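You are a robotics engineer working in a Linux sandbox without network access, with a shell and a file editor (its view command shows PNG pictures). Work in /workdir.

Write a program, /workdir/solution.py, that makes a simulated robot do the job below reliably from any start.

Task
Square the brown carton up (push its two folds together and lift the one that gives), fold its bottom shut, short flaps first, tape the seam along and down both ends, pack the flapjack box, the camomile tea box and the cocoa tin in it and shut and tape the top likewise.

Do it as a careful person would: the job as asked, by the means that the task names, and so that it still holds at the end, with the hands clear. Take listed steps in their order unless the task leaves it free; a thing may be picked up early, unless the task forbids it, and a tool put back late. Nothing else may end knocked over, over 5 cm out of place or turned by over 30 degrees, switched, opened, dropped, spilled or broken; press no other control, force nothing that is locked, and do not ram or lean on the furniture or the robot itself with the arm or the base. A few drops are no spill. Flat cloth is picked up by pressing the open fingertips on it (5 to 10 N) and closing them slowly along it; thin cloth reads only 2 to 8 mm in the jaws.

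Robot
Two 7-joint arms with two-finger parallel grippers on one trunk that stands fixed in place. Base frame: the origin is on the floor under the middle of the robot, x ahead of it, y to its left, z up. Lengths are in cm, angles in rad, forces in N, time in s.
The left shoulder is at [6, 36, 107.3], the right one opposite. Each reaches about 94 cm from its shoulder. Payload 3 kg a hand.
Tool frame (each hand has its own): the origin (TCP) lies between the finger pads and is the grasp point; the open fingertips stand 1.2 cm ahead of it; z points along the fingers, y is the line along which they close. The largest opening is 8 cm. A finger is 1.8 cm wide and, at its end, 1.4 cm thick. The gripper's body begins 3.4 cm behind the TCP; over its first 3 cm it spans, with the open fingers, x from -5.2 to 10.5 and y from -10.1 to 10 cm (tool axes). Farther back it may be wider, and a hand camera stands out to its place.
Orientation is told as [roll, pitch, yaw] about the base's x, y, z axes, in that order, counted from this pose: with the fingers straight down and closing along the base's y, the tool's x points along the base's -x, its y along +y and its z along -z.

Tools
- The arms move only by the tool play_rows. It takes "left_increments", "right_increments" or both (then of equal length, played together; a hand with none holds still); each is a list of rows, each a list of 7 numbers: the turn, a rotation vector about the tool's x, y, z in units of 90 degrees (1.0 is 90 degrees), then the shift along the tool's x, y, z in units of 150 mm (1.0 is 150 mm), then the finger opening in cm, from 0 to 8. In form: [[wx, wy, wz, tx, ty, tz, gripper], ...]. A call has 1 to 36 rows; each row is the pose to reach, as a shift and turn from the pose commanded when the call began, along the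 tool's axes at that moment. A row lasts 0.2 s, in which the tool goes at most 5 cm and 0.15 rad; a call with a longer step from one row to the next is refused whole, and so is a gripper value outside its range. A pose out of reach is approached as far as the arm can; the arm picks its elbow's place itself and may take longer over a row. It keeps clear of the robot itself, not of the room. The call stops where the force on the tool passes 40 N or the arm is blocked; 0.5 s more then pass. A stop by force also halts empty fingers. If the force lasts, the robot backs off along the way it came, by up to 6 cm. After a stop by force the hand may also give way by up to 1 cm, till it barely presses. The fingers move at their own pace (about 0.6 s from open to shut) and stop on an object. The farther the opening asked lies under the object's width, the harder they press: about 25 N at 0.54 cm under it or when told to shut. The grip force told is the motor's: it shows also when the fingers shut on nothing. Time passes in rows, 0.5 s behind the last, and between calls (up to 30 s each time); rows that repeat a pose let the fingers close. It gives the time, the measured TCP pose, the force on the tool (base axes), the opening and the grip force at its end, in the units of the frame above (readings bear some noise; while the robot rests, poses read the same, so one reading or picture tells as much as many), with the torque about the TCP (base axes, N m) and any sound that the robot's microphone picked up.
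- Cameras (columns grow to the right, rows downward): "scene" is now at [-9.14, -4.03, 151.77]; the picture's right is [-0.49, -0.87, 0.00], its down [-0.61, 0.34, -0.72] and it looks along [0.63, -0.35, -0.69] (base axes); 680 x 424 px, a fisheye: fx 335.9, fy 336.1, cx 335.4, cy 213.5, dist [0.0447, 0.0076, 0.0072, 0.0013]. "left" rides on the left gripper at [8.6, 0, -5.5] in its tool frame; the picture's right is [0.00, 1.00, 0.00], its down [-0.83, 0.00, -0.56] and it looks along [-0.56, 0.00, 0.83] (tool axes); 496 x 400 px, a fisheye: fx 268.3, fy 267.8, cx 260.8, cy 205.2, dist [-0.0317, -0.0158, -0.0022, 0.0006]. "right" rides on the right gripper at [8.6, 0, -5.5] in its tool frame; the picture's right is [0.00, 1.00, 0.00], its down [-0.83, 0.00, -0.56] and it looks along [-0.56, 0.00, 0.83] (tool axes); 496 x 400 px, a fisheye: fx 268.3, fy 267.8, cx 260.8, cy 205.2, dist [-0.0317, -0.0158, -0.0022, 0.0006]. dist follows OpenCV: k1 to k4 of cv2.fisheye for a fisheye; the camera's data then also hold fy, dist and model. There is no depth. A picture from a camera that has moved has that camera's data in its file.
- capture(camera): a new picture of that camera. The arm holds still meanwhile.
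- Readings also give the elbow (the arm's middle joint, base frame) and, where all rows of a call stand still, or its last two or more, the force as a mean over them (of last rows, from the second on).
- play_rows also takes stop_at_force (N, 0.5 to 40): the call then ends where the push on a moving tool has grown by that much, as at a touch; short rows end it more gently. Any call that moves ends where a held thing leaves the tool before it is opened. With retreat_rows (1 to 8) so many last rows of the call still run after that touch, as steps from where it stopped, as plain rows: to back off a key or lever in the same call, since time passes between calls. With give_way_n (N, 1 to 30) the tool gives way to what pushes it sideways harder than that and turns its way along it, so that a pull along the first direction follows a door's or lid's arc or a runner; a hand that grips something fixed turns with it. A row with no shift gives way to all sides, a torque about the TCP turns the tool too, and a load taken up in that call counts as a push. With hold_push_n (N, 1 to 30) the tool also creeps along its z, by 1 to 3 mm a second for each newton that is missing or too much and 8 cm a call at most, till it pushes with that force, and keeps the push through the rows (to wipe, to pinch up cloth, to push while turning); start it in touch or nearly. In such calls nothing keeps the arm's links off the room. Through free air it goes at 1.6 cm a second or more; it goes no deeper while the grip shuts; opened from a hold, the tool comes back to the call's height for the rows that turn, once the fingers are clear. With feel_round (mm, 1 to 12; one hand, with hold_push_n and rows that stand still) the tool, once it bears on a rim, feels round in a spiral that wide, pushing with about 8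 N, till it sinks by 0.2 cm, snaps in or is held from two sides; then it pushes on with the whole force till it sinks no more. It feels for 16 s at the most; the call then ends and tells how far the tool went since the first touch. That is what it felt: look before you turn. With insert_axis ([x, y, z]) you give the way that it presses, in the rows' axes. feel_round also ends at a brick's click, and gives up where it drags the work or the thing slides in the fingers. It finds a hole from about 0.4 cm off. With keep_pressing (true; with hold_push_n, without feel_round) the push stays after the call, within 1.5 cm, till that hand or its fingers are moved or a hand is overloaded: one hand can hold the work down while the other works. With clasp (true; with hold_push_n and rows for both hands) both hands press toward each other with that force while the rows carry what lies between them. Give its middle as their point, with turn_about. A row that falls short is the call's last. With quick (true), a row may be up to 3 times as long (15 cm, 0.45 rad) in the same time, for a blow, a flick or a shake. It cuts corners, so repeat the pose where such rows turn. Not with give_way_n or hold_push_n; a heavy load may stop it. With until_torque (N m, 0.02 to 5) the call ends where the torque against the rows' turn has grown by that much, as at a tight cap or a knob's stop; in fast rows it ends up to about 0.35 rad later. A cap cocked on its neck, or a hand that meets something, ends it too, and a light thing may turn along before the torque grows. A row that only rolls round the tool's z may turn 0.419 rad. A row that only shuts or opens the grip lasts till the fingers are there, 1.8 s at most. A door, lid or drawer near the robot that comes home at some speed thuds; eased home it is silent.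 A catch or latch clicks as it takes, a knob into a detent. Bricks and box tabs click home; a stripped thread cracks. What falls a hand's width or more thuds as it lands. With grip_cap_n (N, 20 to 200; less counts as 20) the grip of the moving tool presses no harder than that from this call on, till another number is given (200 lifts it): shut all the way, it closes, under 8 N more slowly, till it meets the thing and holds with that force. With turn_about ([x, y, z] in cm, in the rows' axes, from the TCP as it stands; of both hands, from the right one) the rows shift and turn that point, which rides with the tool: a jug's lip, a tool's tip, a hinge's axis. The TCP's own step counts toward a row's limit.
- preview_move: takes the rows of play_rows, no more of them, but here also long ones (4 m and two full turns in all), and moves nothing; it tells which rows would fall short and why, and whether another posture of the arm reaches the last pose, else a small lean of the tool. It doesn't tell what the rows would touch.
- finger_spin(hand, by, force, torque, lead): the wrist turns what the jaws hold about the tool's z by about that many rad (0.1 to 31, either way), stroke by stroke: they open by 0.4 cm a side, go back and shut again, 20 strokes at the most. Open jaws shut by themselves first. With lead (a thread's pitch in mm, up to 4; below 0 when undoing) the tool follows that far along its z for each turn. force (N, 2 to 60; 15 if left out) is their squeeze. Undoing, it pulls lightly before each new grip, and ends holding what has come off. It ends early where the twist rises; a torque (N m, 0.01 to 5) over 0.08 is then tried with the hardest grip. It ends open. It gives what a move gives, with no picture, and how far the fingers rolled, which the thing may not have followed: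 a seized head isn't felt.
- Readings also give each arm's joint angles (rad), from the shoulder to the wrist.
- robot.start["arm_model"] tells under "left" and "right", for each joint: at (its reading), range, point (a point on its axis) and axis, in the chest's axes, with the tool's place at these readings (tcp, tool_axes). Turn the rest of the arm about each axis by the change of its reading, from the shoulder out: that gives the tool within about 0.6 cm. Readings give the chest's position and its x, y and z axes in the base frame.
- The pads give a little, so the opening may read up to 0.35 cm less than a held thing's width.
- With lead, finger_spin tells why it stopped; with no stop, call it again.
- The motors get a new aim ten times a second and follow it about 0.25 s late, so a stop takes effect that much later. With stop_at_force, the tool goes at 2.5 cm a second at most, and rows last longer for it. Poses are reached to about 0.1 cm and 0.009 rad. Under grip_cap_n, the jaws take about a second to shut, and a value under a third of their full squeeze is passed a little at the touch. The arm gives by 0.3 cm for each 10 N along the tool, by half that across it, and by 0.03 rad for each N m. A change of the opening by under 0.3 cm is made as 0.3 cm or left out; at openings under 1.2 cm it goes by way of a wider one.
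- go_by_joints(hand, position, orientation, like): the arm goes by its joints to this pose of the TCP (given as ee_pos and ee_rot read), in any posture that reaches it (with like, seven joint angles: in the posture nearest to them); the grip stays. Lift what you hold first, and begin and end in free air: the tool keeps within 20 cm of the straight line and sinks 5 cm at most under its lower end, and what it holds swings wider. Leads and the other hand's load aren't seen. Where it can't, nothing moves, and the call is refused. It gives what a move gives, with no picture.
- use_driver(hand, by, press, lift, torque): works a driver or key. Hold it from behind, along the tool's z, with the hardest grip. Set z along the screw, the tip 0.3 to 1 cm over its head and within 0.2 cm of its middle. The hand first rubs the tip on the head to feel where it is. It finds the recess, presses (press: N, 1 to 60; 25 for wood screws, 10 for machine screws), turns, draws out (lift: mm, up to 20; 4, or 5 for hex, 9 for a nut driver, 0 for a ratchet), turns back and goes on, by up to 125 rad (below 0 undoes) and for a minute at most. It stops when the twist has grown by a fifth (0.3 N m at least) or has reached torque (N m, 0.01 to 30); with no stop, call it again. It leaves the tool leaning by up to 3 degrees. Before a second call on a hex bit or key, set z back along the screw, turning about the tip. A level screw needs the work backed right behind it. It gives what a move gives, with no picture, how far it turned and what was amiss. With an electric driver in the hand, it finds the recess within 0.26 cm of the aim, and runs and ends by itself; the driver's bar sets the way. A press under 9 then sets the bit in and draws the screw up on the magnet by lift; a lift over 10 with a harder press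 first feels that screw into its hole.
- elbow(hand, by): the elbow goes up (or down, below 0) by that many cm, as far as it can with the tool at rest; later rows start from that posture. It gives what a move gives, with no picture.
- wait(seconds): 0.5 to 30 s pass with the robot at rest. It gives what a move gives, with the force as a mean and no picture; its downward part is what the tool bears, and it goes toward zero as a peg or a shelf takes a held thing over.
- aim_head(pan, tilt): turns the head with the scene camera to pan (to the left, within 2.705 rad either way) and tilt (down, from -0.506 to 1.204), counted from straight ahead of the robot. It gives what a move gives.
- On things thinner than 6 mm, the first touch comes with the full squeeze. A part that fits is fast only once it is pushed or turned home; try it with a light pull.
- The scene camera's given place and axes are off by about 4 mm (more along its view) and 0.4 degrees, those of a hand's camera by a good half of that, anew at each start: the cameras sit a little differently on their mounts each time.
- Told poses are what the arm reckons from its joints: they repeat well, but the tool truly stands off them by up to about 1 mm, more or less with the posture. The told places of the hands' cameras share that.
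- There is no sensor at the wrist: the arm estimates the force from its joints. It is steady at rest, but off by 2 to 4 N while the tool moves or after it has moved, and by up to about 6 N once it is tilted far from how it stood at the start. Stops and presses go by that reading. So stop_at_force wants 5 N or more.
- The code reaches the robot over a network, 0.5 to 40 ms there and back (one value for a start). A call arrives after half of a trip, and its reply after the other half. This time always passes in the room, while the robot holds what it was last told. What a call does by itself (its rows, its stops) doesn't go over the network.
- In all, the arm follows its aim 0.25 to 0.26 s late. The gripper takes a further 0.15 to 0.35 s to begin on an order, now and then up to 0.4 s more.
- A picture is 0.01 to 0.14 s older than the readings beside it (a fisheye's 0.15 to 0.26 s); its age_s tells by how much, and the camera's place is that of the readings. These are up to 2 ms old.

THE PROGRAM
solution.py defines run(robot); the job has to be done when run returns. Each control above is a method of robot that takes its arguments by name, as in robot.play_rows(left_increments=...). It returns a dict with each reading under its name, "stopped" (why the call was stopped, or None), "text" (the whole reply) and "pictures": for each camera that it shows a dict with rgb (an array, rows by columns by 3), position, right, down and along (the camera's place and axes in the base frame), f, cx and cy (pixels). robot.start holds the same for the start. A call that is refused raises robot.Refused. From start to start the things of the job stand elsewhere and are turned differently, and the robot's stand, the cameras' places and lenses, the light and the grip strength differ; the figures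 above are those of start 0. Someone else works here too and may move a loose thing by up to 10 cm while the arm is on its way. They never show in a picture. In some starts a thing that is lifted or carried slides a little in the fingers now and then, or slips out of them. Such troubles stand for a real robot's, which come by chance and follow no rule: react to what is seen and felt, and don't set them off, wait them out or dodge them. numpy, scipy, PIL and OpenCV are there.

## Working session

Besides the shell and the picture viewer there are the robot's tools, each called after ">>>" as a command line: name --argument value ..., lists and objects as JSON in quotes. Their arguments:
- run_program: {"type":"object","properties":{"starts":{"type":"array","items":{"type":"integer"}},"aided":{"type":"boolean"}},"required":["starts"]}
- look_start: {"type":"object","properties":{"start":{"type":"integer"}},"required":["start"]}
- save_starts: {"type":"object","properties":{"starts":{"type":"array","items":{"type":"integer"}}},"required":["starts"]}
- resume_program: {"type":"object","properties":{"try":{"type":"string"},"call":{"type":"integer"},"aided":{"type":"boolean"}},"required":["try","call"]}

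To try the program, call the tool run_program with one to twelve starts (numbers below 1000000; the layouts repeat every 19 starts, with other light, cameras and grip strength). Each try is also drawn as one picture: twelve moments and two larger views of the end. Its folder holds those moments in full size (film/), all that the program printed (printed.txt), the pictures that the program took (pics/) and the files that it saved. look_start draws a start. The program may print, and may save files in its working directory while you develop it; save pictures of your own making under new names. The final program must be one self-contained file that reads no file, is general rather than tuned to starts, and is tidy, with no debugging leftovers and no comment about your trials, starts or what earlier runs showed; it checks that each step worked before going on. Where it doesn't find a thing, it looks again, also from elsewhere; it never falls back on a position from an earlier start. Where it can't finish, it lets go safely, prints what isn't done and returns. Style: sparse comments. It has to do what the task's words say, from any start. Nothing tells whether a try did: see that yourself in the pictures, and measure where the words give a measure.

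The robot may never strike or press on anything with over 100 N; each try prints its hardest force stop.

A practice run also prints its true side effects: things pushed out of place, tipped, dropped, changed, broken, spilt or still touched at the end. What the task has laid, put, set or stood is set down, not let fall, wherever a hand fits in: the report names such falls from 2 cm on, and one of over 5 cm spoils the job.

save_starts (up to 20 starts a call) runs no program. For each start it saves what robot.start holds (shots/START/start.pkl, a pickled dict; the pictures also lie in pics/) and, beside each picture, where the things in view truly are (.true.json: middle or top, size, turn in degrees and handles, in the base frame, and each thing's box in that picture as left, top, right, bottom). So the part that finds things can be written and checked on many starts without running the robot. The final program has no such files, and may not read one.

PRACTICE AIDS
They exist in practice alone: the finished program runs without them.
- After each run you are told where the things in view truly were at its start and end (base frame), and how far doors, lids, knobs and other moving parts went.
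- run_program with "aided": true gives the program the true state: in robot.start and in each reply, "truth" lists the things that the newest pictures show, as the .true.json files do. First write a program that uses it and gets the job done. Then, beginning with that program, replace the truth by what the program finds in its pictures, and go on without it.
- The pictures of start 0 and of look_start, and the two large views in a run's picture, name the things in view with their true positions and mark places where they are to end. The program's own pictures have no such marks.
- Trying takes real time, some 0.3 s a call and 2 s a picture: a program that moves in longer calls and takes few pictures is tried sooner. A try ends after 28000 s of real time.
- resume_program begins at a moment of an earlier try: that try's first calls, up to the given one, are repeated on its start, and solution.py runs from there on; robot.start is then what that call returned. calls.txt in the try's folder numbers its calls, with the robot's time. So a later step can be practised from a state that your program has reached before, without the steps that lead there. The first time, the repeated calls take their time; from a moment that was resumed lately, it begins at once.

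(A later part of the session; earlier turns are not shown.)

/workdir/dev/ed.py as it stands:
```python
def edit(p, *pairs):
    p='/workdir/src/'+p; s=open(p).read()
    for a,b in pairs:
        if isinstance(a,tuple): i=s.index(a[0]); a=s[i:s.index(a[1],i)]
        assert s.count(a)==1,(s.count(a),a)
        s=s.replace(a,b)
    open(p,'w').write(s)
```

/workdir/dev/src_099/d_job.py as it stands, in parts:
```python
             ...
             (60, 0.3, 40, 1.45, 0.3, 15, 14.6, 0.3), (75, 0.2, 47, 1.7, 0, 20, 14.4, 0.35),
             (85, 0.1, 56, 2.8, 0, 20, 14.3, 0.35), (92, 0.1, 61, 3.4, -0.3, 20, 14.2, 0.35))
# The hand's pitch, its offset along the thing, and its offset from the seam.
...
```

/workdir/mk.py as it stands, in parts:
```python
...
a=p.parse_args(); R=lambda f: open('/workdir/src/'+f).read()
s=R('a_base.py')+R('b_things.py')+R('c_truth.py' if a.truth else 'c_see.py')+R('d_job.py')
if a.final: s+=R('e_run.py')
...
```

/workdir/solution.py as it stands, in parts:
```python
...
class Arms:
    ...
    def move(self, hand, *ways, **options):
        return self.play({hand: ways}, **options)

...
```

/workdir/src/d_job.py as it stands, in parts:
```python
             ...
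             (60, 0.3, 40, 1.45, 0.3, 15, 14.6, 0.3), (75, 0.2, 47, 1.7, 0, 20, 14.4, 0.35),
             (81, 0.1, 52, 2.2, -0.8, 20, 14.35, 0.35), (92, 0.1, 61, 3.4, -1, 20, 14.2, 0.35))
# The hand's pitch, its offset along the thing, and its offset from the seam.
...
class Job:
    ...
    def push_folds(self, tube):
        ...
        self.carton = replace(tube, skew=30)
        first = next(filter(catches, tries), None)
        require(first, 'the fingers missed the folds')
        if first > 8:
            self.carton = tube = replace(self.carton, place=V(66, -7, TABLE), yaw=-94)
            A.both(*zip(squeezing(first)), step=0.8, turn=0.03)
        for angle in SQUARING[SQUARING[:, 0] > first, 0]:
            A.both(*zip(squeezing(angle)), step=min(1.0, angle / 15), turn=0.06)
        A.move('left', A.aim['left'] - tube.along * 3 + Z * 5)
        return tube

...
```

>>> run_program --starts '[119,114,112,68,71,74]' --aided true

```text
start 119: the program ran to its end; ended at 648 s after 313 calls; force stops 0; side effects: none; picture: runs/102_start119/film.png
truly, at the start (base frame, cm): brown carton middle [62.4, -8.4, 74.2], turned -82.0 degrees; flapjack box middle [80.8, 0.2, 76.1], turned 94.0 degrees; brown carton inside top [57.5, -9.1, 81.8], turned -82.0 degrees; camomile tea box middle [78.5, 18.8, 76.4], turned -139.0 degrees; cocoa tin middle [55.6, 9.0, 76.8], turned 161.0 degrees; brown carton back bottom flap middle [55.3, -24.6, 75.1], turned to 0.0 degrees (shut 90.0, open 0.0); brown carton front bottom flap middle [53.1, -9.8, 74.2], turned to 0.0 degrees (shut 90.0, open 0.0); brown carton left bottom flap middle [53.0, -6.2, 74.8], turned to 0.0 degrees (shut 90.0, open 0.0); brown carton back wall middle [64.6, -23.2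, 75.1], turned to 178.0 degrees (shut 90.0, open 0.0); brown carton left wall middle [61.9, -4.9, 74.8], turned to 2.0 degrees (shut 90.0, open 0.0); brown carton left top flap middle [70.8, -3.6, 74.8], turned to 0.0 degrees (shut 90.0, open 0.0); brown carton back top flap middle [73.9, -21.8, 75.1], turned to 0.0 degrees (shut 90.0, open 0.0); brown carton front top flap middle [71.7, -7.0, 74.2], turned to 0.0 degrees (shut 90.0, open 0.0)
truly, at the end (base frame, cm): brown carton middle [58.2, -9.7, 79.7], turned 151.0 degrees; flapjack box middle [65.6, 33.0, 76.1], turned 90.0 degrees; brown carton inside top [61.9, -2.9, 74.8], turned 151.0 degrees; camomile tea box middle [75.0, 33.0, 76.4], turned 90.0 degrees; cocoa tin middle [55.9, 33.0, 76.8], turned 161.0 degrees; brown carton right top flap middle [51.8, 2.6, 88.7], turned to 0.0 degrees (shut 90.0, open 0.0); brown carton left top flap middle [71.4, -8.1, 88.7], turned to 0.0 degrees (shut 90.0, open 0.0); brown carton back top flap middle [66.6, 6.9, 87.4], turned to -57.5 degrees (shut 90.0, open 0.0); brown carton front top flap middle [56.7, -12.5, 87.4], turned to -57.5 degrees (shut 90.0, open 0.0); brown carton right wall middle [51.8, 2.6, 79.7], turned to 87.4 degrees (shut 90.0, open 0.0); brown carton left wall middle [71.4, -8.1, 79.7], turned to 87.4 degrees (shut 90.0, open 0.0); brown carton back wall middle [65.0, 4.1, 79.7], turned to 92.6 degrees (shut 90.0, open 0.0); brown carton right bottom flap middle [55.2, 0.9, 74.6], turned to 89.8 degrees (shut 90.0, open 0.0); brown carton left bottom flap middle [68.0, -6.4, 74.6], turned to 89.8 degrees (shut 90.0, open 0.0); brown carton back bottom flap middle [63.2, 0.8, 74.2], turned to 90.0 degrees (shut 90.0, open 0.0); brown carton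 front bottom flap middle [60.1, -6.3, 74.2], turned to 90.1 degrees (shut 90.0, open 0.0)
truly, parts that move: brown carton back bottom flap turns from 90 (shut) to 0 (open) degrees: 0 at the start, -5.4 to 90.3 on the way, 90 at the end; brown carton front bottom flap turns from 90 (shut) to 0 (open) degrees: 0 at the start, -1.4 to 90.3 on the way, 90.1 at the end; brown carton left bottom flap turns from 90 (shut) to 0 (open) degrees: 0 at the start, 0 to 113.4 on the way, 89.8 at the end; brown carton back wall turns from 90 (shut) to 0 (open) degrees: 178 at the start, 84.5 to 178 on the way, 92.6 at the end; brown carton left wall turns from 90 (shut) to 0 (open) degrees: 2 at the start, 2 to 95.5 on the way, 87.4 at the end; brown carton left top flap turns from 90 (shut) to 0 (open) degrees: 0 at the start, 0 to 0 on the way, 0 at the end; brown carton back top flap turns from 90 (shut) to 0 (open) degrees: 0 at the start, -114 to 1.6 on the way, -57.5 at the end; brown carton front top flap turns from 90 (shut) to 0 (open) degrees: 0 at the start, -114.4 to 1.7 on the way, -57.5 at the end
74 Trouble: injected
274 Trouble: injected on end
313 DONE 313

start 114: the program ran to its end; ended at 655 s after 327 calls; force stops 0; side effects: none; picture: runs/102_start114/film.png
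truly, at the start (base frame, cm): flapjack box middle [78.9, 4.9, 76.1], turned 88.0 degrees; brown carton inside top [69.0, -18.2, 81.8], turned -99.0 degrees; camomile tea box middle [89.8, 18.7, 76.4], turned 162.0 degrees; cocoa tin middle [64.2, 3.4, 76.8], turned -133.0 degrees; brown carton back bottom flap middle [62.4, -32.4, 75.1], turned to 0.0 degrees (shut 90.0, open 0.0); brown carton back wall middle [71.7, -33.8, 75.1], turned to 178.0 degrees (shut 90.0, open 0.0); brown carton front bottom flap middle [64.6, -17.6, 74.2], turned to 0.0 degrees (shut 90.0, open 0.0); brown carton left bottom flap middle [65.5, -14.2, 74.8], turned to 0.0 degrees (shut 90.0, open 0.0); brown carton left wall middle [74.4, -15.5, 74.8], turned to 2.0 degrees (shut 90.0, open 0.0); brown carton back top flap middle [80.9, -35.2, 75.1], turned to 0.0 degrees (shut 90.0, open 0.0); brown carton front top flap middle [83.2, -20.4, 74.2], turned to 0.0 degrees (shut 90.0, open 0.0); brown carton left top flap middle [83.3, -16.9, 74.8], turned to 0.0 degrees (shut 90.0, open 0.0); red tape gun middle [76.4, -55.2, 76.9], turned 17.0 degrees
truly, at the end (base frame, cm): brown carton middle [58.3, -9.8, 79.7], turned 151.0 degrees; flapjack box middle [68.9, 32.8, 76.1], turned 90.0 degrees; brown carton inside top [61.9, -3.1, 74.8], turned 151.0 degrees; camomile tea box middle [78.5, 33.2, 76.4], turned 90.0 degrees; cocoa tin middle [59.5, 32.7, 76.8], turned -163.0 degrees; brown carton right top flap middle [52.0, 2.3, 88.7], turned to 0.1 degrees (shut 90.0, open 0.0); brown carton left top flap middle [71.6, -8.4, 88.7], turned to 0.0 degrees (shut 90.0, open 0.0); brown carton back top flap middle [66.9, 6.6, 87.3], turned to -57.6 degrees (shut 90.0, open 0.0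); brown carton front top flap middle [56.7, -12.7, 87.4], turned to -57.3 degrees (shut 90.0, open 0.0); brown carton right wall middle [52.0, 2.4, 79.7], turned to 88.5 degrees (shut 90.0, open 0.0); brown carton left wall middle [71.6, -8.4, 79.7], turned to 88.5 degrees (shut 90.0, open 0.0); brown carton back wall middle [65.3, 3.8, 79.7], turned to 91.5 degrees (shut 90.0, open 0.0); brown carton right bottom flap middle [55.4, 0.6, 74.6], turned to 89.8 degrees (shut 90.0, open 0.0); brown carton left bottom flap middle [68.2, -6.6, 74.6], turned to 89.8 degrees (shut 90.0, open 0.0); brown carton back bottom flap middle [63.5, 0.5, 74.2], turned to 90.0 degrees (shut 90.0, open 0.0); brown carton front bottom flap middle [60.1, -6.5, 74.2], turned to 90.1 degrees (shut 90.0, open 0.0)
truly, parts that move: brown carton back bottom flap turns from 90 (shut) to 0 (open) degrees: 0 at the start, -6.6 to 90.3 on the way, 90 at the end; brown carton back wall turns from 90 (shut) to 0 (open) degrees: 178 at the start, 91.2 to 178 on the way, 91.5 at the end; brown carton front bottom flap turns from 90 (shut) to 0 (open) degrees: 0 at the start, -1.3 to 90.3 on the way, 90.1 at the end; brown carton left bottom flap turns from 90 (shut) to 0 (open) degrees: 0 at the start, 0 to 109.2 on the way, 89.8 at the end; brown carton left wall turns from 90 (shut) to 0 (open) degrees: 2 at the start, 2 to 88.8 on the way, 88.5 at the end; brown carton back top flap turns from 90 (shut) to 0 (open) degrees: 0 at the start, -114.4 to 2.3 on the way, -57.6 at the end; brown carton front top flap turns from 90 (shut) to 0 (open) degrees: 0 at the start, -113.7 to 3.6 on the way, -57.3 at the end; brown carton left top flap turns from 90 (shut) to 0 (open) degrees: 0 at the start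, 0 to 0 on the way, 0 at the end
12 Trouble: something is in the way of the left hand
84 Trouble: injected
288 Trouble: injected on end
327 DONE 327

start 112: the program ran to its end; ended at 663 s after 327 calls; force stops 0; side effects: none; picture: runs/102_start112/film.png
truly, at the start (base frame, cm): flapjack box middle [59.2, 14.5, 76.1], turned -151.0 degrees; brown carton inside top [72.8, -17.6, 81.8], turned -132.0 degrees; camomile tea box middle [76.8, 4.6, 76.4], turned 124.0 degrees; cocoa tin middle [56.4, -13.4, 76.8], turned -89.0 degrees; brown carton right bottom flap middle [57.5, -28.7, 74.4], turned to -0.0 degrees (shut 90.0, open 0.0); brown carton back bottom flap middle [59.5, -25.9, 75.1], turned to 0.0 degrees (shut 90.0, open 0.0); brown carton back wall middle [66.5, -32.1, 75.1], turned to 178.0 degrees (shut 90.0, open 0.0); brown carton back top flap middle [73.5, -38.3, 75.1], turned to 0.0 degrees (shut 90.0, open 0.0); brown carton front bottom flap middle [69.4, -14.6, 74.2], turned to 0.0 degrees (shut 90.0, open 0.0); brown carton left bottom flap middle [72.1, -12.3, 74.8], turned to 0.0 degrees (shut 90.0, open 0.0)
truly, at the end (base frame, cm): brown carton middle [58.9, -9.9, 79.7], turned 152.0 degrees; flapjack box middle [56.0, 32.8, 76.1], turned 90.0 degrees; brown carton inside top [62.5, -3.1, 74.8], turned 152.0 degrees; camomile tea box middle [75.0, 32.8, 76.4], turned 90.0 degrees; cocoa tin middle [65.4, 33.1, 76.8], turned -89.0 degrees; brown carton right top flap middle [52.3, 2.2, 88.7], turned to -0.0 degrees (shut 90.0, open 0.0); brown carton left top flap middle [72.1, -8.2, 88.7], turned to 0.2 degrees (shut 90.0, open 0.0); brown carton front top flap middle [57.4, -12.7, 87.4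], turned to -56.3 degrees (shut 90.0, open 0.0); brown carton back top flap middle [66.9, 6.8, 87.4], turned to -56.8 degrees (shut 90.0, open 0.0); brown carton right wall middle [52.3, 2.2, 79.7], turned to 87.4 degrees (shut 90.0, open 0.0); brown carton left wall middle [72.1, -8.2, 79.7], turned to 87.4 degrees (shut 90.0, open 0.0); brown carton back wall middle [65.5, 4.0, 79.7], turned to 92.6 degrees (shut 90.0, open 0.0); brown carton right bottom flap middle [55.7, 0.6, 74.6], turned to 89.8 degrees (shut 90.0, open 0.0); brown carton left bottom flap middle [68.6, -6.5, 74.6], turned to 89.8 degrees (shut 90.0, open 0.0); brown carton back bottom flap middle [63.7, 0.6, 74.2], turned to 90.1 degrees (shut 90.0, open 0.0); brown carton front bottom flap middle [60.7, -6.5, 74.2], turned to 90.2 degrees (shut 90.0, open 0.0)
truly, parts that move: brown carton right bottom flap turns from 90 (shut) to 0 (open) degrees: -0 at the start, -0 to 107.2 on the way, 89.8 at the end; brown carton back bottom flap turns from 90 (shut) to 0 (open) degrees: 0 at the start, -5.8 to 90.3 on the way, 90.1 at the end; brown carton back wall turns from 90 (shut) to 0 (open) degrees: 178 at the start, 84.5 to 178 on the way, 92.6 at the end; brown carton back top flap turns from 90 (shut) to 0 (open) degrees: 0 at the start, -113 to 2.7 on the way, -56.8 at the end; brown carton front bottom flap turns from 90 (shut) to 0 (open) degrees: 0 at the start, -1.5 to 90.3 on the way, 90.2 at the end; brown carton left bottom flap turns from 90 (shut) to 0 (open) degrees: 0 at the start, 0 to 109.7 on the way, 89.8 at the end; brown carton left wall turns from 90 (shut) to 0 (open) degrees: 2 at the start, 2 to 95.5 on the way, 87.4 at the end; brown carton left top flap turns from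 90 (shut) to 0 (open) degrees: 0 at the start, 0 to 0.2 on the way, 0.2 at the end
86 Trouble: injected
224 Trouble: a thing slipped out of the right hand
327 DONE 327

start 68: the program ran to its end; ended at 702 s after 340 calls; force stops 0; side effects: none; picture: runs/102_start68/film.png
truly, at the start (base frame, cm): brown carton middle [71.4, -21.0, 74.2], turned -87.0 degrees; flapjack box middle [63.8, 0.2, 76.1], turned 18.0 degrees; brown carton inside top [66.5, -21.3, 81.8], turned -87.0 degrees; camomile tea box middle [66.4, 20.3, 76.4], turned -8.0 degrees; cocoa tin middle [81.1, -2.2, 76.8], turned 77.0 degrees; brown carton back bottom flap middle [62.8, -36.4, 75.1], turned to 0.0 degrees (shut 90.0, open 0.0); brown carton front bottom flap middle [62.1, -21.5, 74.2], turned to 0.0 degrees (shut 90.0, open 0.0); brown carton left bottom flap middle [62.3, -17.9, 74.8], turned to 0.0 degrees (shut 90.0, open 0.0); brown carton back wall middle [72.1, -36.0, 75.1], turned to 178.0 degrees (shut 90.0, open 0.0); brown carton left wall middle [71.3, -17.5, 74.8], turned to 2.0 degrees (shut 90.0, open 0.0); brown carton back top flap middle [81.5, -35.5, 75.1], turned to 0.0 degrees (shut 90.0, open 0.0)
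truly, at the end (base frame, cm): brown carton middle [58.2, -9.6, 79.7], turned 151.0 degrees; flapjack box middle [59.5, 33.0, 76.1], turned 90.0 degrees; brown carton inside top [61.9, -2.9, 74.8], turned 151.0 degrees; camomile tea box middle [68.8, 33.1, 76.4], turned -90.0 degrees; cocoa tin middle [78.5, 33.3, 76.8], turned 17.0 degrees; brown carton right top flap middle [52.0, 2.6, 88.7], turned to 0.9 degrees (shut 90.0, open 0.0); brown carton left top flap middle [71.5, -8.2, 88.7], turned to 0.2 degrees (shut 90.0, open 0.0); brown carton back top flap middle [66.8, 6.9, 87.3], turned to -58.2 degrees (shut 90.0, open 0.0); brown carton front top flap middle [56.6, -12.4, 87.3], turned to -58.2 degrees (shut 90.0, open 0.0); brown carton right wall middle [51.9, 2.6, 79.7], turned to 88.4 degrees (shut 90.0, open 0.0); brown carton left wall middle [71.5, -8.2, 79.7], turned to 88.4 degrees (shut 90.0, open 0.0); brown carton back wall middle [65.2, 4.1, 79.7], turned to 91.6 degrees (shut 90.0, open 0.0); brown carton right bottom flap middle [55.3, 0.9, 74.5], turned to 89.8 degrees (shut 90.0, open 0.0); brown carton left bottom flap middle [68.1, -6.4, 74.5], turned to 89.8 degrees (shut 90.0, open 0.0); brown carton back bottom flap middle [63.4, 0.7, 74.2], turned to 90.0 degrees (shut 90.0, open 0.0); brown carton front bottom flap middle [60.0, -6.3, 74.2], turned to 90.1 degrees (shut 90.0, open 0.0)
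truly, parts that move: brown carton back bottom flap turns from 90 (shut) to 0 (open) degrees: 0 at the start, -5.6 to 90.3 on the way, 90 at the end; brown carton front bottom flap turns from 90 (shut) to 0 (open) degrees: 0 at the start, -1.4 to 90.3 on the way, 90.1 at the end; brown carton left bottom flap turns from 90 (shut) to 0 (open) degrees: 0 at the start, 0 to 109 on the way, 89.8 at the end; brown carton back wall turns from 90 (shut) to 0 (open) degrees: 178 at the start, 84.3 to 178 on the way, 91.6 at the end; brown carton left wall turns from 90 (shut) to 0 (open) degrees: 2 at the start, 2 to 95.7 on the way, 88.4 at the end; brown carton back top flap turns from 90 (shut) to 0 (open) degrees: 0 at the start, -115.2 to 3 on the way, -58.2 at the end; brown carton left top flap turns from 90 (shut) to 0 (open) degrees: 0 at the start, 0 to 0.2 on the way, 0.2 at the end; brown carton front top flap turns from 90 (shut) to 0 (open) degrees: 0 at the start, -115.5 to 2.6 on the way, -58.2 at the end
72 Trouble: injected
103 Trouble: the fingers missed the folds
301 Trouble: injected on end
340 DONE 340

start 71: the program ran to its end; ended at 645 s after 308 calls; force stops 0; side effects: none; picture: runs/102_start71/film.png
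truly, at the start (base frame, cm): brown carton middle [58.9, -23.8, 74.2], turned -91.0 degrees; flapjack box middle [71.9, 21.9, 76.1], turned 86.0 degrees; brown carton inside top [54.0, -23.7, 81.8], turned -91.0 degrees; camomile tea box middle [74.1, 4.0, 76.4], turned -5.0 degrees; cocoa tin middle [60.5, -6.9, 76.8], turned -68.0 degrees; brown carton back bottom flap middle [49.2, -38.6, 75.1], turned to 0.0 degrees (shut 90.0, open 0.0); brown carton back wall middle [58.6, -38.8, 75.1], turned to 178.0 degrees (shut 90.0, open 0.0); brown carton back top flap middle [68.0, -39.0, 75.1], turned to 0.0 degrees (shut 90.0, open 0.0); brown carton front bottom flap middle [49.5, -23.6, 74.2], turned to 0.0 degrees (shut 90.0, open 0.0); brown carton left bottom flap middle [50.0, -20.1, 74.8], turned to 0.0 degrees (shut 90.0, open 0.0); brown carton left wall middle [59.0, -20.3, 74.8], turned to 2.0 degrees (shut 90.0, open 0.0); brown carton front top flap middle [68.3, -24.0, 74.2], turned to 0.0 degrees (shut 90.0, open 0.0); brown carton left top flap middle [68.0, -20.5, 74.8], turned to 0.0 degrees (shut 90.0, open 0.0)
truly, at the end (base frame, cm): brown carton middle [58.3, -9.9, 79.7], turned 152.0 degrees; flapjack box middle [75.1, 32.8, 76.1], turned 92.0 degrees; brown carton inside top [61.9, -3.2, 74.8], turned 152.0 degrees; camomile tea box middle [65.5, 32.8, 76.4], turned -89.0 degrees; cocoa tin middle [56.0, 32.8, 76.8], turned -67.0 degrees; brown carton left top flap middle [71.5, -8.3, 88.7], turned to 0.3 degrees (shut 90.0, open 0.0); brown carton right top flap middle [51.8, 2.3, 88.7], turned to 0.0 degrees (shut 90.0, open 0.0); brown carton back top flap middle [66.5, 6.7, 87.4], turned to -56.9 degrees (shut 90.0, open 0.0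); brown carton front top flap middle [56.7, -12.8, 87.3], turned to -57.7 degrees (shut 90.0, open 0.0); brown carton right wall middle [51.8, 2.3, 79.7], turned to 87.4 degrees (shut 90.0, open 0.0); brown carton left wall middle [71.5, -8.3, 79.7], turned to 87.4 degrees (shut 90.0, open 0.0); brown carton back wall middle [65.0, 3.9, 79.7], turned to 92.6 degrees (shut 90.0, open 0.0); brown carton right bottom flap middle [55.2, 0.6, 74.6], turned to 89.8 degrees (shut 90.0, open 0.0); brown carton left bottom flap middle [68.0, -6.7, 74.6], turned to 89.8 degrees (shut 90.0, open 0.0); brown carton back bottom flap middle [63.2, 0.5, 74.2], turned to 90.1 degrees (shut 90.0, open 0.0); brown carton front bottom flap middle [60.1, -6.6, 74.2], turned to 90.1 degrees (shut 90.0, open 0.0)
truly, parts that move: brown carton back bottom flap turns from 90 (shut) to 0 (open) degrees: 0 at the start, -5.5 to 90.3 on the way, 90.1 at the end; brown carton back wall turns from 90 (shut) to 0 (open) degrees: 178 at the start, 84.3 to 178 on the way, 92.6 at the end; brown carton back top flap turns from 90 (shut) to 0 (open) degrees: 0 at the start, -113.1 to 2 on the way, -56.9 at the end; brown carton front bottom flap turns from 90 (shut) to 0 (open) degrees: 0 at the start, -1.7 to 90.3 on the way, 90.1 at the end; brown carton left bottom flap turns from 90 (shut) to 0 (open) degrees: 0 at the start, 0 to 109.5 on the way, 89.8 at the end; brown carton left wall turns from 90 (shut) to 0 (open) degrees: 2 at the start, 2 to 95.7 on the way, 87.4 at the end; brown carton front top flap turns from 90 (shut) to 0 (open) degrees: 0 at the start, -114.6 to 2.4 on the way, -57.7 at the end; brown carton left top flap turns from 90 (shut) to 0 (open) degrees: 0 at the start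, 0 to 0.3 on the way, 0.3 at the end
65 Trouble: injected
269 Trouble: injected on end
308 DONE 308

start 74: the program ran to its end; ended at 642 s after 313 calls; force stops 0; side effects: none; picture: runs/102_start74/film.png
truly, at the start (base frame, cm): flapjack box middle [59.2, 14.5, 76.1], turned -151.0 degrees; brown carton inside top [72.8, -17.6, 81.8], turned -132.0 degrees; camomile tea box middle [76.8, 4.7, 76.4], turned 124.0 degrees; cocoa tin middle [56.4, -13.4, 76.8], turned -89.0 degrees; brown carton right bottom flap middle [57.5, -28.7, 74.4], turned to -0.0 degrees (shut 90.0, open 0.0); brown carton back bottom flap middle [59.5, -25.8, 75.1], turned to 0.0 degrees (shut 90.0, open 0.0); brown carton back wall middle [66.5, -32.1, 75.1], turned to 178.0 degrees (shut 90.0, open 0.0); brown carton back top flap middle [73.6, -38.3, 75.1], turned to 0.0 degrees (shut 90.0, open 0.0); brown carton front bottom flap middle [69.5, -14.6, 74.2], turned to 0.0 degrees (shut 90.0, open 0.0); brown carton left bottom flap middle [72.1, -12.3, 74.8], turned to 0.0 degrees (shut 90.0, open 0.0)
truly, at the end (base frame, cm): brown carton middle [58.3, -10.1, 79.7], turned 152.0 degrees; flapjack box middle [56.1, 33.3, 76.1], turned 90.0 degrees; brown carton inside top [61.9, -3.3, 74.8], turned 152.0 degrees; camomile tea box middle [75.1, 33.3, 76.4], turned 90.0 degrees; cocoa tin middle [65.4, 33.4, 76.8], turned -89.0 degrees; brown carton left top flap middle [71.5, -8.3, 88.7], turned to 0.2 degrees (shut 90.0, open 0.0); brown carton right top flap middle [51.7, 2.1, 88.7], turned to 0.0 degrees (shut 90.0, open 0.0); brown carton back top flap middle [66.4, 6.7, 87.4], turned to -57.4 degrees (shut 90.0, open 0.0); brown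 carton front top flap middle [56.8, -12.9, 87.3], turned to -57.7 degrees (shut 90.0, open 0.0); brown carton left wall middle [71.5, -8.3, 79.7], turned to 87.4 degrees (shut 90.0, open 0.0); brown carton right wall middle [51.7, 2.1, 79.7], turned to 87.4 degrees (shut 90.0, open 0.0); brown carton back wall middle [64.9, 3.8, 79.7], turned to 92.6 degrees (shut 90.0, open 0.0); brown carton right bottom flap middle [55.1, 0.5, 74.6], turned to 89.8 degrees (shut 90.0, open 0.0); brown carton left bottom flap middle [68.0, -6.7, 74.6], turned to 89.8 degrees (shut 90.0, open 0.0); brown carton back bottom flap middle [63.1, 0.4, 74.2], turned to 90.1 degrees (shut 90.0, open 0.0); brown carton front bottom flap middle [60.1, -6.7, 74.2], turned to 90.1 degrees (shut 90.0, open 0.0)
truly, parts that move: brown carton right bottom flap turns from 90 (shut) to 0 (open) degrees: -0 at the start, -0 to 109.4 on the way, 89.8 at the end; brown carton back bottom flap turns from 90 (shut) to 0 (open) degrees: 0 at the start, -4.6 to 90.3 on the way, 90.1 at the end; brown carton back wall turns from 90 (shut) to 0 (open) degrees: 178 at the start, 84.1 to 178 on the way, 92.6 at the end; brown carton back top flap turns from 90 (shut) to 0 (open) degrees: 0 at the start, -114 to 2.1 on the way, -57.4 at the end; brown carton front bottom flap turns from 90 (shut) to 0 (open) degrees: 0 at the start, -1.5 to 90.3 on the way, 90.1 at the end; brown carton left bottom flap turns from 90 (shut) to 0 (open) degrees: 0 at the start, 0 to 109.3 on the way, 89.8 at the end; brown carton left wall turns from 90 (shut) to 0 (open) degrees: 2 at the start, 2 to 95.9 on the way, 87.4 at the end; brown carton left top flap turns from 90 (shut) to 0 (open) degrees: 0 at the start, 0 to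 0.3 on the way, 0.2 at the end
72 Trouble: injected
274 Trouble: injected on end
313 DONE 313
```

```bash
cd /workdir; for s in 68 119 114; do echo "#### $s"; sed -n '/== 2/,/== 3/p' runs/102_start$s/log.txt | grep -v flat_carton | sed 's/\[[^]]*\] lying/lying/' | cut -c1-150 | tail -n +7; done; for s in 119 112 71; do sed -n '/== 4/,/== 5/p' runs/102_start$s/log.txt | cut -c1-150; done
```

```text
#### 68
    sq 30 l [ 0. 13. -0.] [ 0.68 -0.07] r [ -0. -12.   6.] [-0.55  0.27] [-0.01 -0.41  0.21] 
    sq 45 l [-0. 10. -0.] [ 0.53 -0.14] r [-0. -8.  6.] [-0.38  0.34] [ 0.1  -0.37  0.01] 
    sq 60 l [-1.  4.  1.] [ 0.4  -0.09] r [ 0. -6.  8.] [-0.28  0.44] [ 0.15 -0.12  0.02] 
    sq 75 l [-0.  1.  1.] [ 0.11 -0.11] r [ 2. -5. 10.] [-0.26  0.59] lying (66.1,-10.2) -93.0 sk77 
    sq 81 l [-2.  0.  1.] [ 0.05 -0.07] r [ 2. -4.  8.] [-0.14  0.48] lying (66.1,-9.3) -93.0 sk81 
    sq 92 l [0. 0. 1.] [ 0.08 -0.02] r [-0. -3. 16.] [-0.06  0.84] lying (66.1,-9.2) -93.0 sk95 
  at 71 Trouble ['attempt:1765', 'square_up:1171', 'push_folds:1109', 'both2:1984', 'SQ:1959'] [0.4 0.  1.3] [-0.5 -2.6 15.8] 4.12 4.0 [66.7  3.4 77.2
Trouble: injected
  81 carton 1.15 lying (65.7,4.3) -81.6 sk44   | true lying (65.4,5.0) -81.0 sk41  5s
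    sq 45 l [-1. -1.  0.] [-0.04 -0.04] r [ 2.  0. -0.] [ 0.06 -0.07] lying (65.4,5.0) -81.0 sk41 
    sq 45 l [-0.  1.  5.] [0.03 0.03] r [1. 1. 0.] [ 0.07 -0.02] lying (65.6,3.9) -81.0 sk36 
    sq 46 l [-0. -0.  2.] [-0.05 -0.08] r [1. 1. 1.] [ 0.07 -0.01] lying (65.6,3.9) -81.0 sk36 
    sq 46 l [-0.  0.  0.] [-0.02 -0.04] r [2. 0. 0.] [ 0.03 -0.  ] lying (65.6,3.8) -81.0 sk36 
    sq 44 l [-1.  0.  0.] [-0.03 -0.03] r [ 2. -0.  1.] [-0.   -0.05] lying (65.6,3.8) -81.0 sk36 
    sq 44 l [-2.  1.  1.] [-0.01 -0.06] r [0. 0. 0.] [0.05 0.  ] lying (65.6,3.7) -81.0 sk36 
    sq 48 l [-2.  0.  2.] [-0.07 -0.07] r [-0.  0.  0.] [ 0.01 -0.02] lying (65.6,3.7) -81.0 sk36 
    sq 48 l [-1. -1.  0.] [ 0.03 -0.09] r [1. 0. 0.] [ 0.09 -0.03] lying (65.6,3.7) -81.0 sk36 
    sq 42 l [-2. -0.  2.] [ 0.03 -0.07] r [1. 1. 1.] [0.05 0.  ] lying (65.6,3.7) -81.0 sk36 
    sq 42 l [-2. -1.  2.] [ 0.03 -0.04] r [1. 1. 1.] [ 0.03 -0.02] lying (65.6,3.7) -81.0 sk37 
  at 102 Trouble ['attempt:1765', 'square_up:1171', 'push_folds:1104', 'require:25'] [-1.9 -1.3  2.1] [1.  0.6 1.2] 4.0 4.0 [64.  15.8 75.7] [ 69.  -1
Trouble: the fingers missed the folds
  110 carton 1.40 lying (65.7,3.7) -81.8 sk38   | true lying (65.7,3.7) -82.0 sk37  5s
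    sq 38 l [-1.  1.  2.] [-0.06 -0.01] r [1. 0. 1.] [ 0.01 -0.04] lying (65.7,3.7) -82.0 sk37 
    sq 38 l [-2. 12.  1.] [ 0.59 -0.04] r [ 2. -9.  6.] [-0.45  0.36] lying (65.8,3.6) -82.0 sk39 
    sq 0 l [-0.  8.  7.] [0.51 0.29] r [-0. -4.  4.] [-0.35  0.16] lying (66.4,-6.8) -94.0 sk38 
    sq 45 l [2. 8. 3.] [0.47 0.16] r [ 0. -7.  6.] [-0.33  0.21] lying (66.4,-6.9) -94.0 sk45 
    sq 60 l [2. 6. 2.] [0.43 0.02] r [-0. -6.  8.] [-0.32  0.29] lying (66.4,-7.0) -93.0 sk59 
    sq 75 l [-0.  5.  2.] [0.23 0.06] r [ 2. -4. 10.] [-0.25  0.56] lying (66.4,-7.0) -93.0 sk74 
    sq 81 l [-1. -0.  1.] [-0.03 -0.03] r [ 1. -4. 12.] [-0.2   0.64] lying (66.4,-7.0) -93.0 sk79 
    sq 92 l [-1. -2.  3.] [-0.05 -0.02] r [-1.  0. 17.] [-0.08  0.89] lying (66.4,-6.9) -93.0 sk90 
  139 carton 1.14 lying (68.2,-5.4) -87.5 sk87   | true lying (68.2,-5.0) -87.0 sk85  5s
    grip right 0.32 23.9
  152 carton 1.18 bottom up (66.4,-9.3) -88.8 sk83 r0 l-3 f42 n9  | true bottom up (66.3,-9.5) -90.0 sk84 r0 l-2 n0 f46 6s
== 3 shut and tape the bottom 152
#### 119
    sq 30 l [ 0. 12. -2.] [ 0.64 -0.14] r [ -1. -12.   3.] [-0.66  0.22] [ 0.33 -0.06 -0.3 ] 
    sq 45 l [-1. 10. -3.] [0.58 0.  ] r [ -2. -10.   6.] [-0.51  0.32] [ 0.13 -0.33 -0.1 ] 
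    sq 60 l [-2.  7. -2.] [ 0.4 -0. ] r [-2. -8.  8.] [-0.39  0.42] [-0.02 -0.23  0.1 ] 
    sq 75 l [-2.  3. -4.] [-0.02  0.03] r [-2. -5. 14.] [-0.31  0.64] lying (65.7,-10.1) -93.0 sk78 
    sq 81 l [-3.  1. -4.] [-0.05  0.04] r [-2. -5. 11.] [-0.27  0.49] lying (65.7,-9.2) -93.0 sk82 
    sq 92 l [-2.  0. -5.] [-0.07  0.12] r [-3. -2. 16.] [-0.14  0.88] lying (65.8,-9.2) -94.0 sk96 
  at 73 Trouble ['attempt:1765', 'square_up:1171', 'push_folds:1109', 'both2:1984', 'SQ:1959'] [-2.2  0.2 -4.7] [-3.1 -2.  16.5] 3.98 3.95 [66.8  3.4 
Trouble: injected
  83 carton 1.31 lying (65.9,-6.3) -93.8 sk36   | true lying (66.0,-6.5) -94.0 sk36  5s
    sq 37 l [-1. -1.  1.] [-0.01  0.  ] r [-1.  0.  0.] [ 0.02 -0.1 ] lying (66.0,-6.5) -94.0 sk36 
    sq 37 l [-0. 10.  1.] [0.55 0.09] r [-4. -9.  6.] [-0.45  0.35] lying (66.1,-6.3) -94.0 sk38 
    sq 0 l [ 1. 11.  2.] [0.57 0.17] r [-1. -5.  4.] [-0.38  0.26] lying (66.2,-6.9) -94.0 sk37 
    sq 45 l [ 0.  9. -0.] [0.43 0.11] r [-1. -6.  7.] [-0.39  0.29] lying (66.1,-7.0) -94.0 sk45 
    sq 60 l [-0.  9.  0.] [ 0.46 -0.07] r [-1. -5.  7.] [-0.27  0.39] lying (66.1,-7.0) -94.0 sk60 
    sq 75 l [-2.  5.  2.] [0.27 0.04] r [-3. -5. 12.] [-0.22  0.57] lying (66.1,-6.9) -94.0 sk74 
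    sq 81 l [-1.  1. -1.] [-0.03  0.07] r [-3. -4. 13.] [-0.18  0.66] lying (66.1,-6.9) -94.0 sk80 
    sq 92 l [0. 2. 0.] [-0.07  0.01] r [-5. -1. 18.] [-0.05  0.91] lying (66.2,-6.9) -94.0 sk90 
  112 carton 1.15 lying (67.2,-5.5) -87.5 sk86   | true lying (67.2,-5.6) -88.0 sk86  5s
    grip right 0.31 29.8
  125 carton 1.24 bottom up (66.3,-9.7) -88.9 sk84 r0 l0 f54 n4  | true bottom up (66.1,-9.8) -90.0 sk86 r0 l-2 n0 f54 5s
== 3 shut and tape the bottom 125
#### 114
    sq 30 l [-1. 13.  2.] [ 0.69 -0.14] r [-1. -9.  2.] [-0.57  0.28] [ 0.17 -0.32 -0.06] 
    sq 45 l [ 0. 10. -2.] [ 0.5  -0.12] r [ 0. -8.  6.] [-0.47  0.35] [ 0.02  0.12 -0.02] 
    sq 60 l [ 2.  7. -2.] [ 0.35 -0.12] r [ 0. -6.  6.] [-0.34  0.42] [ 0.07  0.13 -0.15] 
    sq 75 l [ 2.  0. -3.] [ 0.04 -0.09] r [ 0. -6. 10.] [-0.3  0.6] lying (66.5,-10.3) -93.0 sk78 
    sq 81 l [ 1.  2. -2.] [ 0.03 -0.03] r [ 1. -3.  7.] [-0.24  0.45] lying (66.6,-9.4) -93.0 sk81 
    sq 92 l [-2.  4. -2.] [0.23 0.02] r [-0. -4. 17.] [-0.11  0.87] lying (66.6,-9.3) -93.0 sk87 
  at 83 Trouble ['attempt:1765', 'square_up:1171', 'push_folds:1109', 'both2:1984', 'SQ:1959'] [-1.6  3.7 -1.9] [-0.3 -4.1 16.7] 4.01 3.96 [66.8  3.5 
Trouble: injected
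  93 carton 1.28 lying (66.3,-6.2) -93.2 sk34   | true lying (66.8,-6.5) -94.0 sk35  5s
    sq 35 l [-2.  2.  2.] [-0.03  0.05] r [1. 2. 2.] [ 0.01 -0.01] lying (66.8,-6.5) -94.0 sk35 
    sq 35 l [-1.  6.  3.] [0.2 0.2] r [-0. -3.  0.] [-0.08  0.08] lying (66.9,-6.7) -93.0 sk40 
    sq 36 l [-1.  0.  1.] [ 0.05 -0.01] r [0. 2. 0.] [ 0.06 -0.01] lying (66.9,-6.7) -93.0 sk36 
    sq 36 l [-2. 11.  3.] [0.54 0.17] r [-2. -9.  6.] [-0.44  0.29] lying (66.9,-6.2) -93.0 sk37 
    sq 0 l [ 1. 12.  5.] [0.55 0.25] r [ 0. -5.  7.] [-0.32  0.23] lying (66.7,-6.9) -94.0 sk36 
    sq 45 l [2. 8. 6.] [0.4  0.16] r [-1. -8.  6.] [-0.36  0.27] lying (66.6,-7.0) -94.0 sk45 
    sq 60 l [3. 8. 3.] [0.41 0.01] r [ 0. -6.  8.] [-0.21  0.41] lying (66.6,-7.1) -94.0 sk60 
    sq 75 l [-1.  4.  2.] [0.25 0.06] r [-1. -7. 11.] [-0.25  0.58] lying (66.6,-7.0) -94.0 sk74 
    sq 81 l [1. 1. 1.] [-0.07  0.07] r [-0. -4.  8.] [-0.17  0.52] lying (66.7,-6.4) -94.0 sk77 
    sq 92 l [-1.  3. -2.] [0.05 0.03] r [-0. -2. 18.] [-0.05  0.87] lying (66.7,-6.4) -94.0 sk88 
  126 carton 1.01 lying (68.8,-3.9) -90.1 sk83   | true lying (69.2,-3.7) -89.0 sk81  5s
    grip right 0.31 27.4
  139 carton 1.14 bottom up (66.3,-9.3) -90.0 sk81 r-2 l2 f39 n9  | true bottom up (66.4,-9.4) -90.0 sk81 r1 l-4 n-0 f38 4s
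== 3 shut and tape the bottom 139
== 4 turn the carton over 258
  262 carton 1.22 bottom up (63.4,-3.1) -34.9 sk89 r90 l90 f90 n90 TAPED  | true bottom up (63.4,-3.2) -34.0 sk87 r90 l90 n90 f90 4s
    roll 45 [ 5.1  8.  -1.1] [-6.5 -7.8  1.6] [59.9, -10.0, 93.8] 92 [[57.4, 0.8, 101.2], [70.7, -8.0, 85.5]]
    roll 90 [ 3.7  5.9 -0.1] [-6.3 -6.1 -0.2] [60.2, -10.4, 87.9] 90 [[64.0, -3.7, 98.7], [64.1, -3.9, 76.3]]
  at 273 Trouble ['attempt:1765', 'turn_over:1635', 'roll_over:1623', 'play:1613', 'both2:1982'] [-2.6 -0.4  0.1] [-3.3 -0.3  1.6] 0.0 7.98 [69.   7.5
Trouble: injected on end
  285 carton 1.30 on end (62.6,-2.9) -31.2 sk88   | true bottom up (53.7,-6.2) 59.0 sk87 r90 l90 n90 f90 8s
    roll 135 [ 3.6  4.6 -2.3] [-5.5 -5.7 -1.7] [59.6, -10.3, 88.3] 90 [[70.1, -7.4, 95.9], [56.3, 0.5, 80.2]]
    roll 180 [3.3 7.4 0.5] [-5.3 -7.   0.3] [58.3, -9.8, 81.9] 91 [[71.5, -8.1, 81.7], [51.8, 2.4, 81.9]]
  302 carton 1.22 upright (61.6,-2.7) -28.6 sk86 r4 l0 f-2 n6  | true upright (61.7,-2.9) -28.0 sk87 r-0 l0 n0 f0 4s
== 5 open its top 302
== 4 turn the carton over 291
  295 carton 1.18 bottom up (62.9,-3.0) -33.4 sk91 r90 l90 f90 n90 TAPED  | true bottom up (63.1,-3.1) -33.0 sk87 r90 l90 n90 f90 3s
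    roll 45 [ 4.4  6.7 -4.8] [-4.6 -7.7 -0.6] [59.5, -9.9, 94.0] 92 [[56.9, 0.8, 101.4], [70.3, -7.7, 85.6]]
    roll 90 [ 1.7  3.9 -3.3] [-2.8 -7.7  0.7] [60.0, -10.4, 88.2] 91 [[63.9, -3.7, 99.0], [63.8, -3.9, 76.6]]
    roll 135 [ 2.5  3.8 -4.1] [-4.5 -8.   0.2] [59.7, -10.4, 88.8] 90 [[70.2, -7.5, 96.4], [56.4, 0.2, 80.6]]
    roll 180 [ 2.5  2.  -1.8] [-4.2 -8.6 -0.4] [58.9, -10.1, 82.2] 91 [[72.1, -8.4, 82.1], [52.4, 2.2, 82.1]]
  316 carton 1.28 upright (62.1,-3.1) -28.2 sk87 r4 l2 f-2 n0  | true upright (62.1,-3.1) -28.0 sk87 r-1 l1 n-0 f0 5s
== 5 open its top 316
== 4 turn the carton over 253
  257 carton 1.11 bottom up (62.8,-2.8) -33.9 sk88 r90 l90 f90 n90 TAPED  | true bottom up (62.8,-2.8) -33.0 sk87 r90 l90 n90 f90 4s
    roll 45 [ 2.3  9.  -3.8] [-2.4 -3.8 -0.1] [59.5, -9.8, 93.9] 92 [[56.9, 0.9, 101.3], [70.3, -7.6, 85.6]]
    roll 90 [3.  7.5 0. ] [-1.5 -3.6  1.3] [60.0, -10.4, 88.0] 90 [[63.9, -3.6, 98.8], [63.8, -3.8, 76.5]]
  at 268 Trouble ['attempt:1765', 'turn_over:1635', 'roll_over:1623', 'play:1613', 'both2:1982'] [-2.2  0.2 -1.7] [2.7 4.4 1.3] 0.0 8.0 [68.6  7.7 85.
Trouble: injected on end
  280 carton 1.27 on end (62.2,-3.3) -30.1 sk86   | true bottom up (53.3,-6.4) 60.0 sk87 r90 l90 n90 f90 8s
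    roll 135 [ 2.2  7.6 -0.2] [-1.6 -3.6  1.1] [59.4, -10.4, 88.6] 91 [[69.9, -7.4, 96.1], [56.0, 0.3, 80.4]]
    roll 180 [ 1.8  8.2 -1.4] [-0.8 -4.8  1.8] [58.4, -9.8, 82.2] 91 [[71.6, -8.1, 82.0], [51.8, 2.4, 82.2]]
  297 carton 1.26 upright (61.6,-3.0) -28.2 sk87 r3 l0 f2 n2  | true upright (61.7,-2.9) -28.0 sk87 r-1 l1 n0 f0 5s
== 5 open its top 297
```

```bash
cd /workdir; python - <<'EOF'
exec(open('dev/ed.py').read())
edit('d_job.py',
("(81, 0.1, 52, 2.2, -0.8, 20, 14.35, 0.35), (92, 0.1, 61, 3.4, -1, 20, 14.2, 0.35))",
 "(85, 0.1, 56, 2.8, 0, 20, 14.3, 0.35), (92, 0.1, 61, 3.4, -0.3, 20, 14.2, 0.35))"),
("        A.move('left', A.aim['left'] - tube.along * 3 + Z * 5)\n",
 "        A.move('left', A.aim['left'] - tube.along * 1.5, A.aim['left'] - tube.along * 3 + Z * 5, step=1.5)\n"))
EOF
python mk.py --final; cp solution.py dev/final_103.py; awk 'length>120' solution.py; python -m pyflakes solution.py 2>&1 | head
```

```text
python3.13: No module named pyflakes
```

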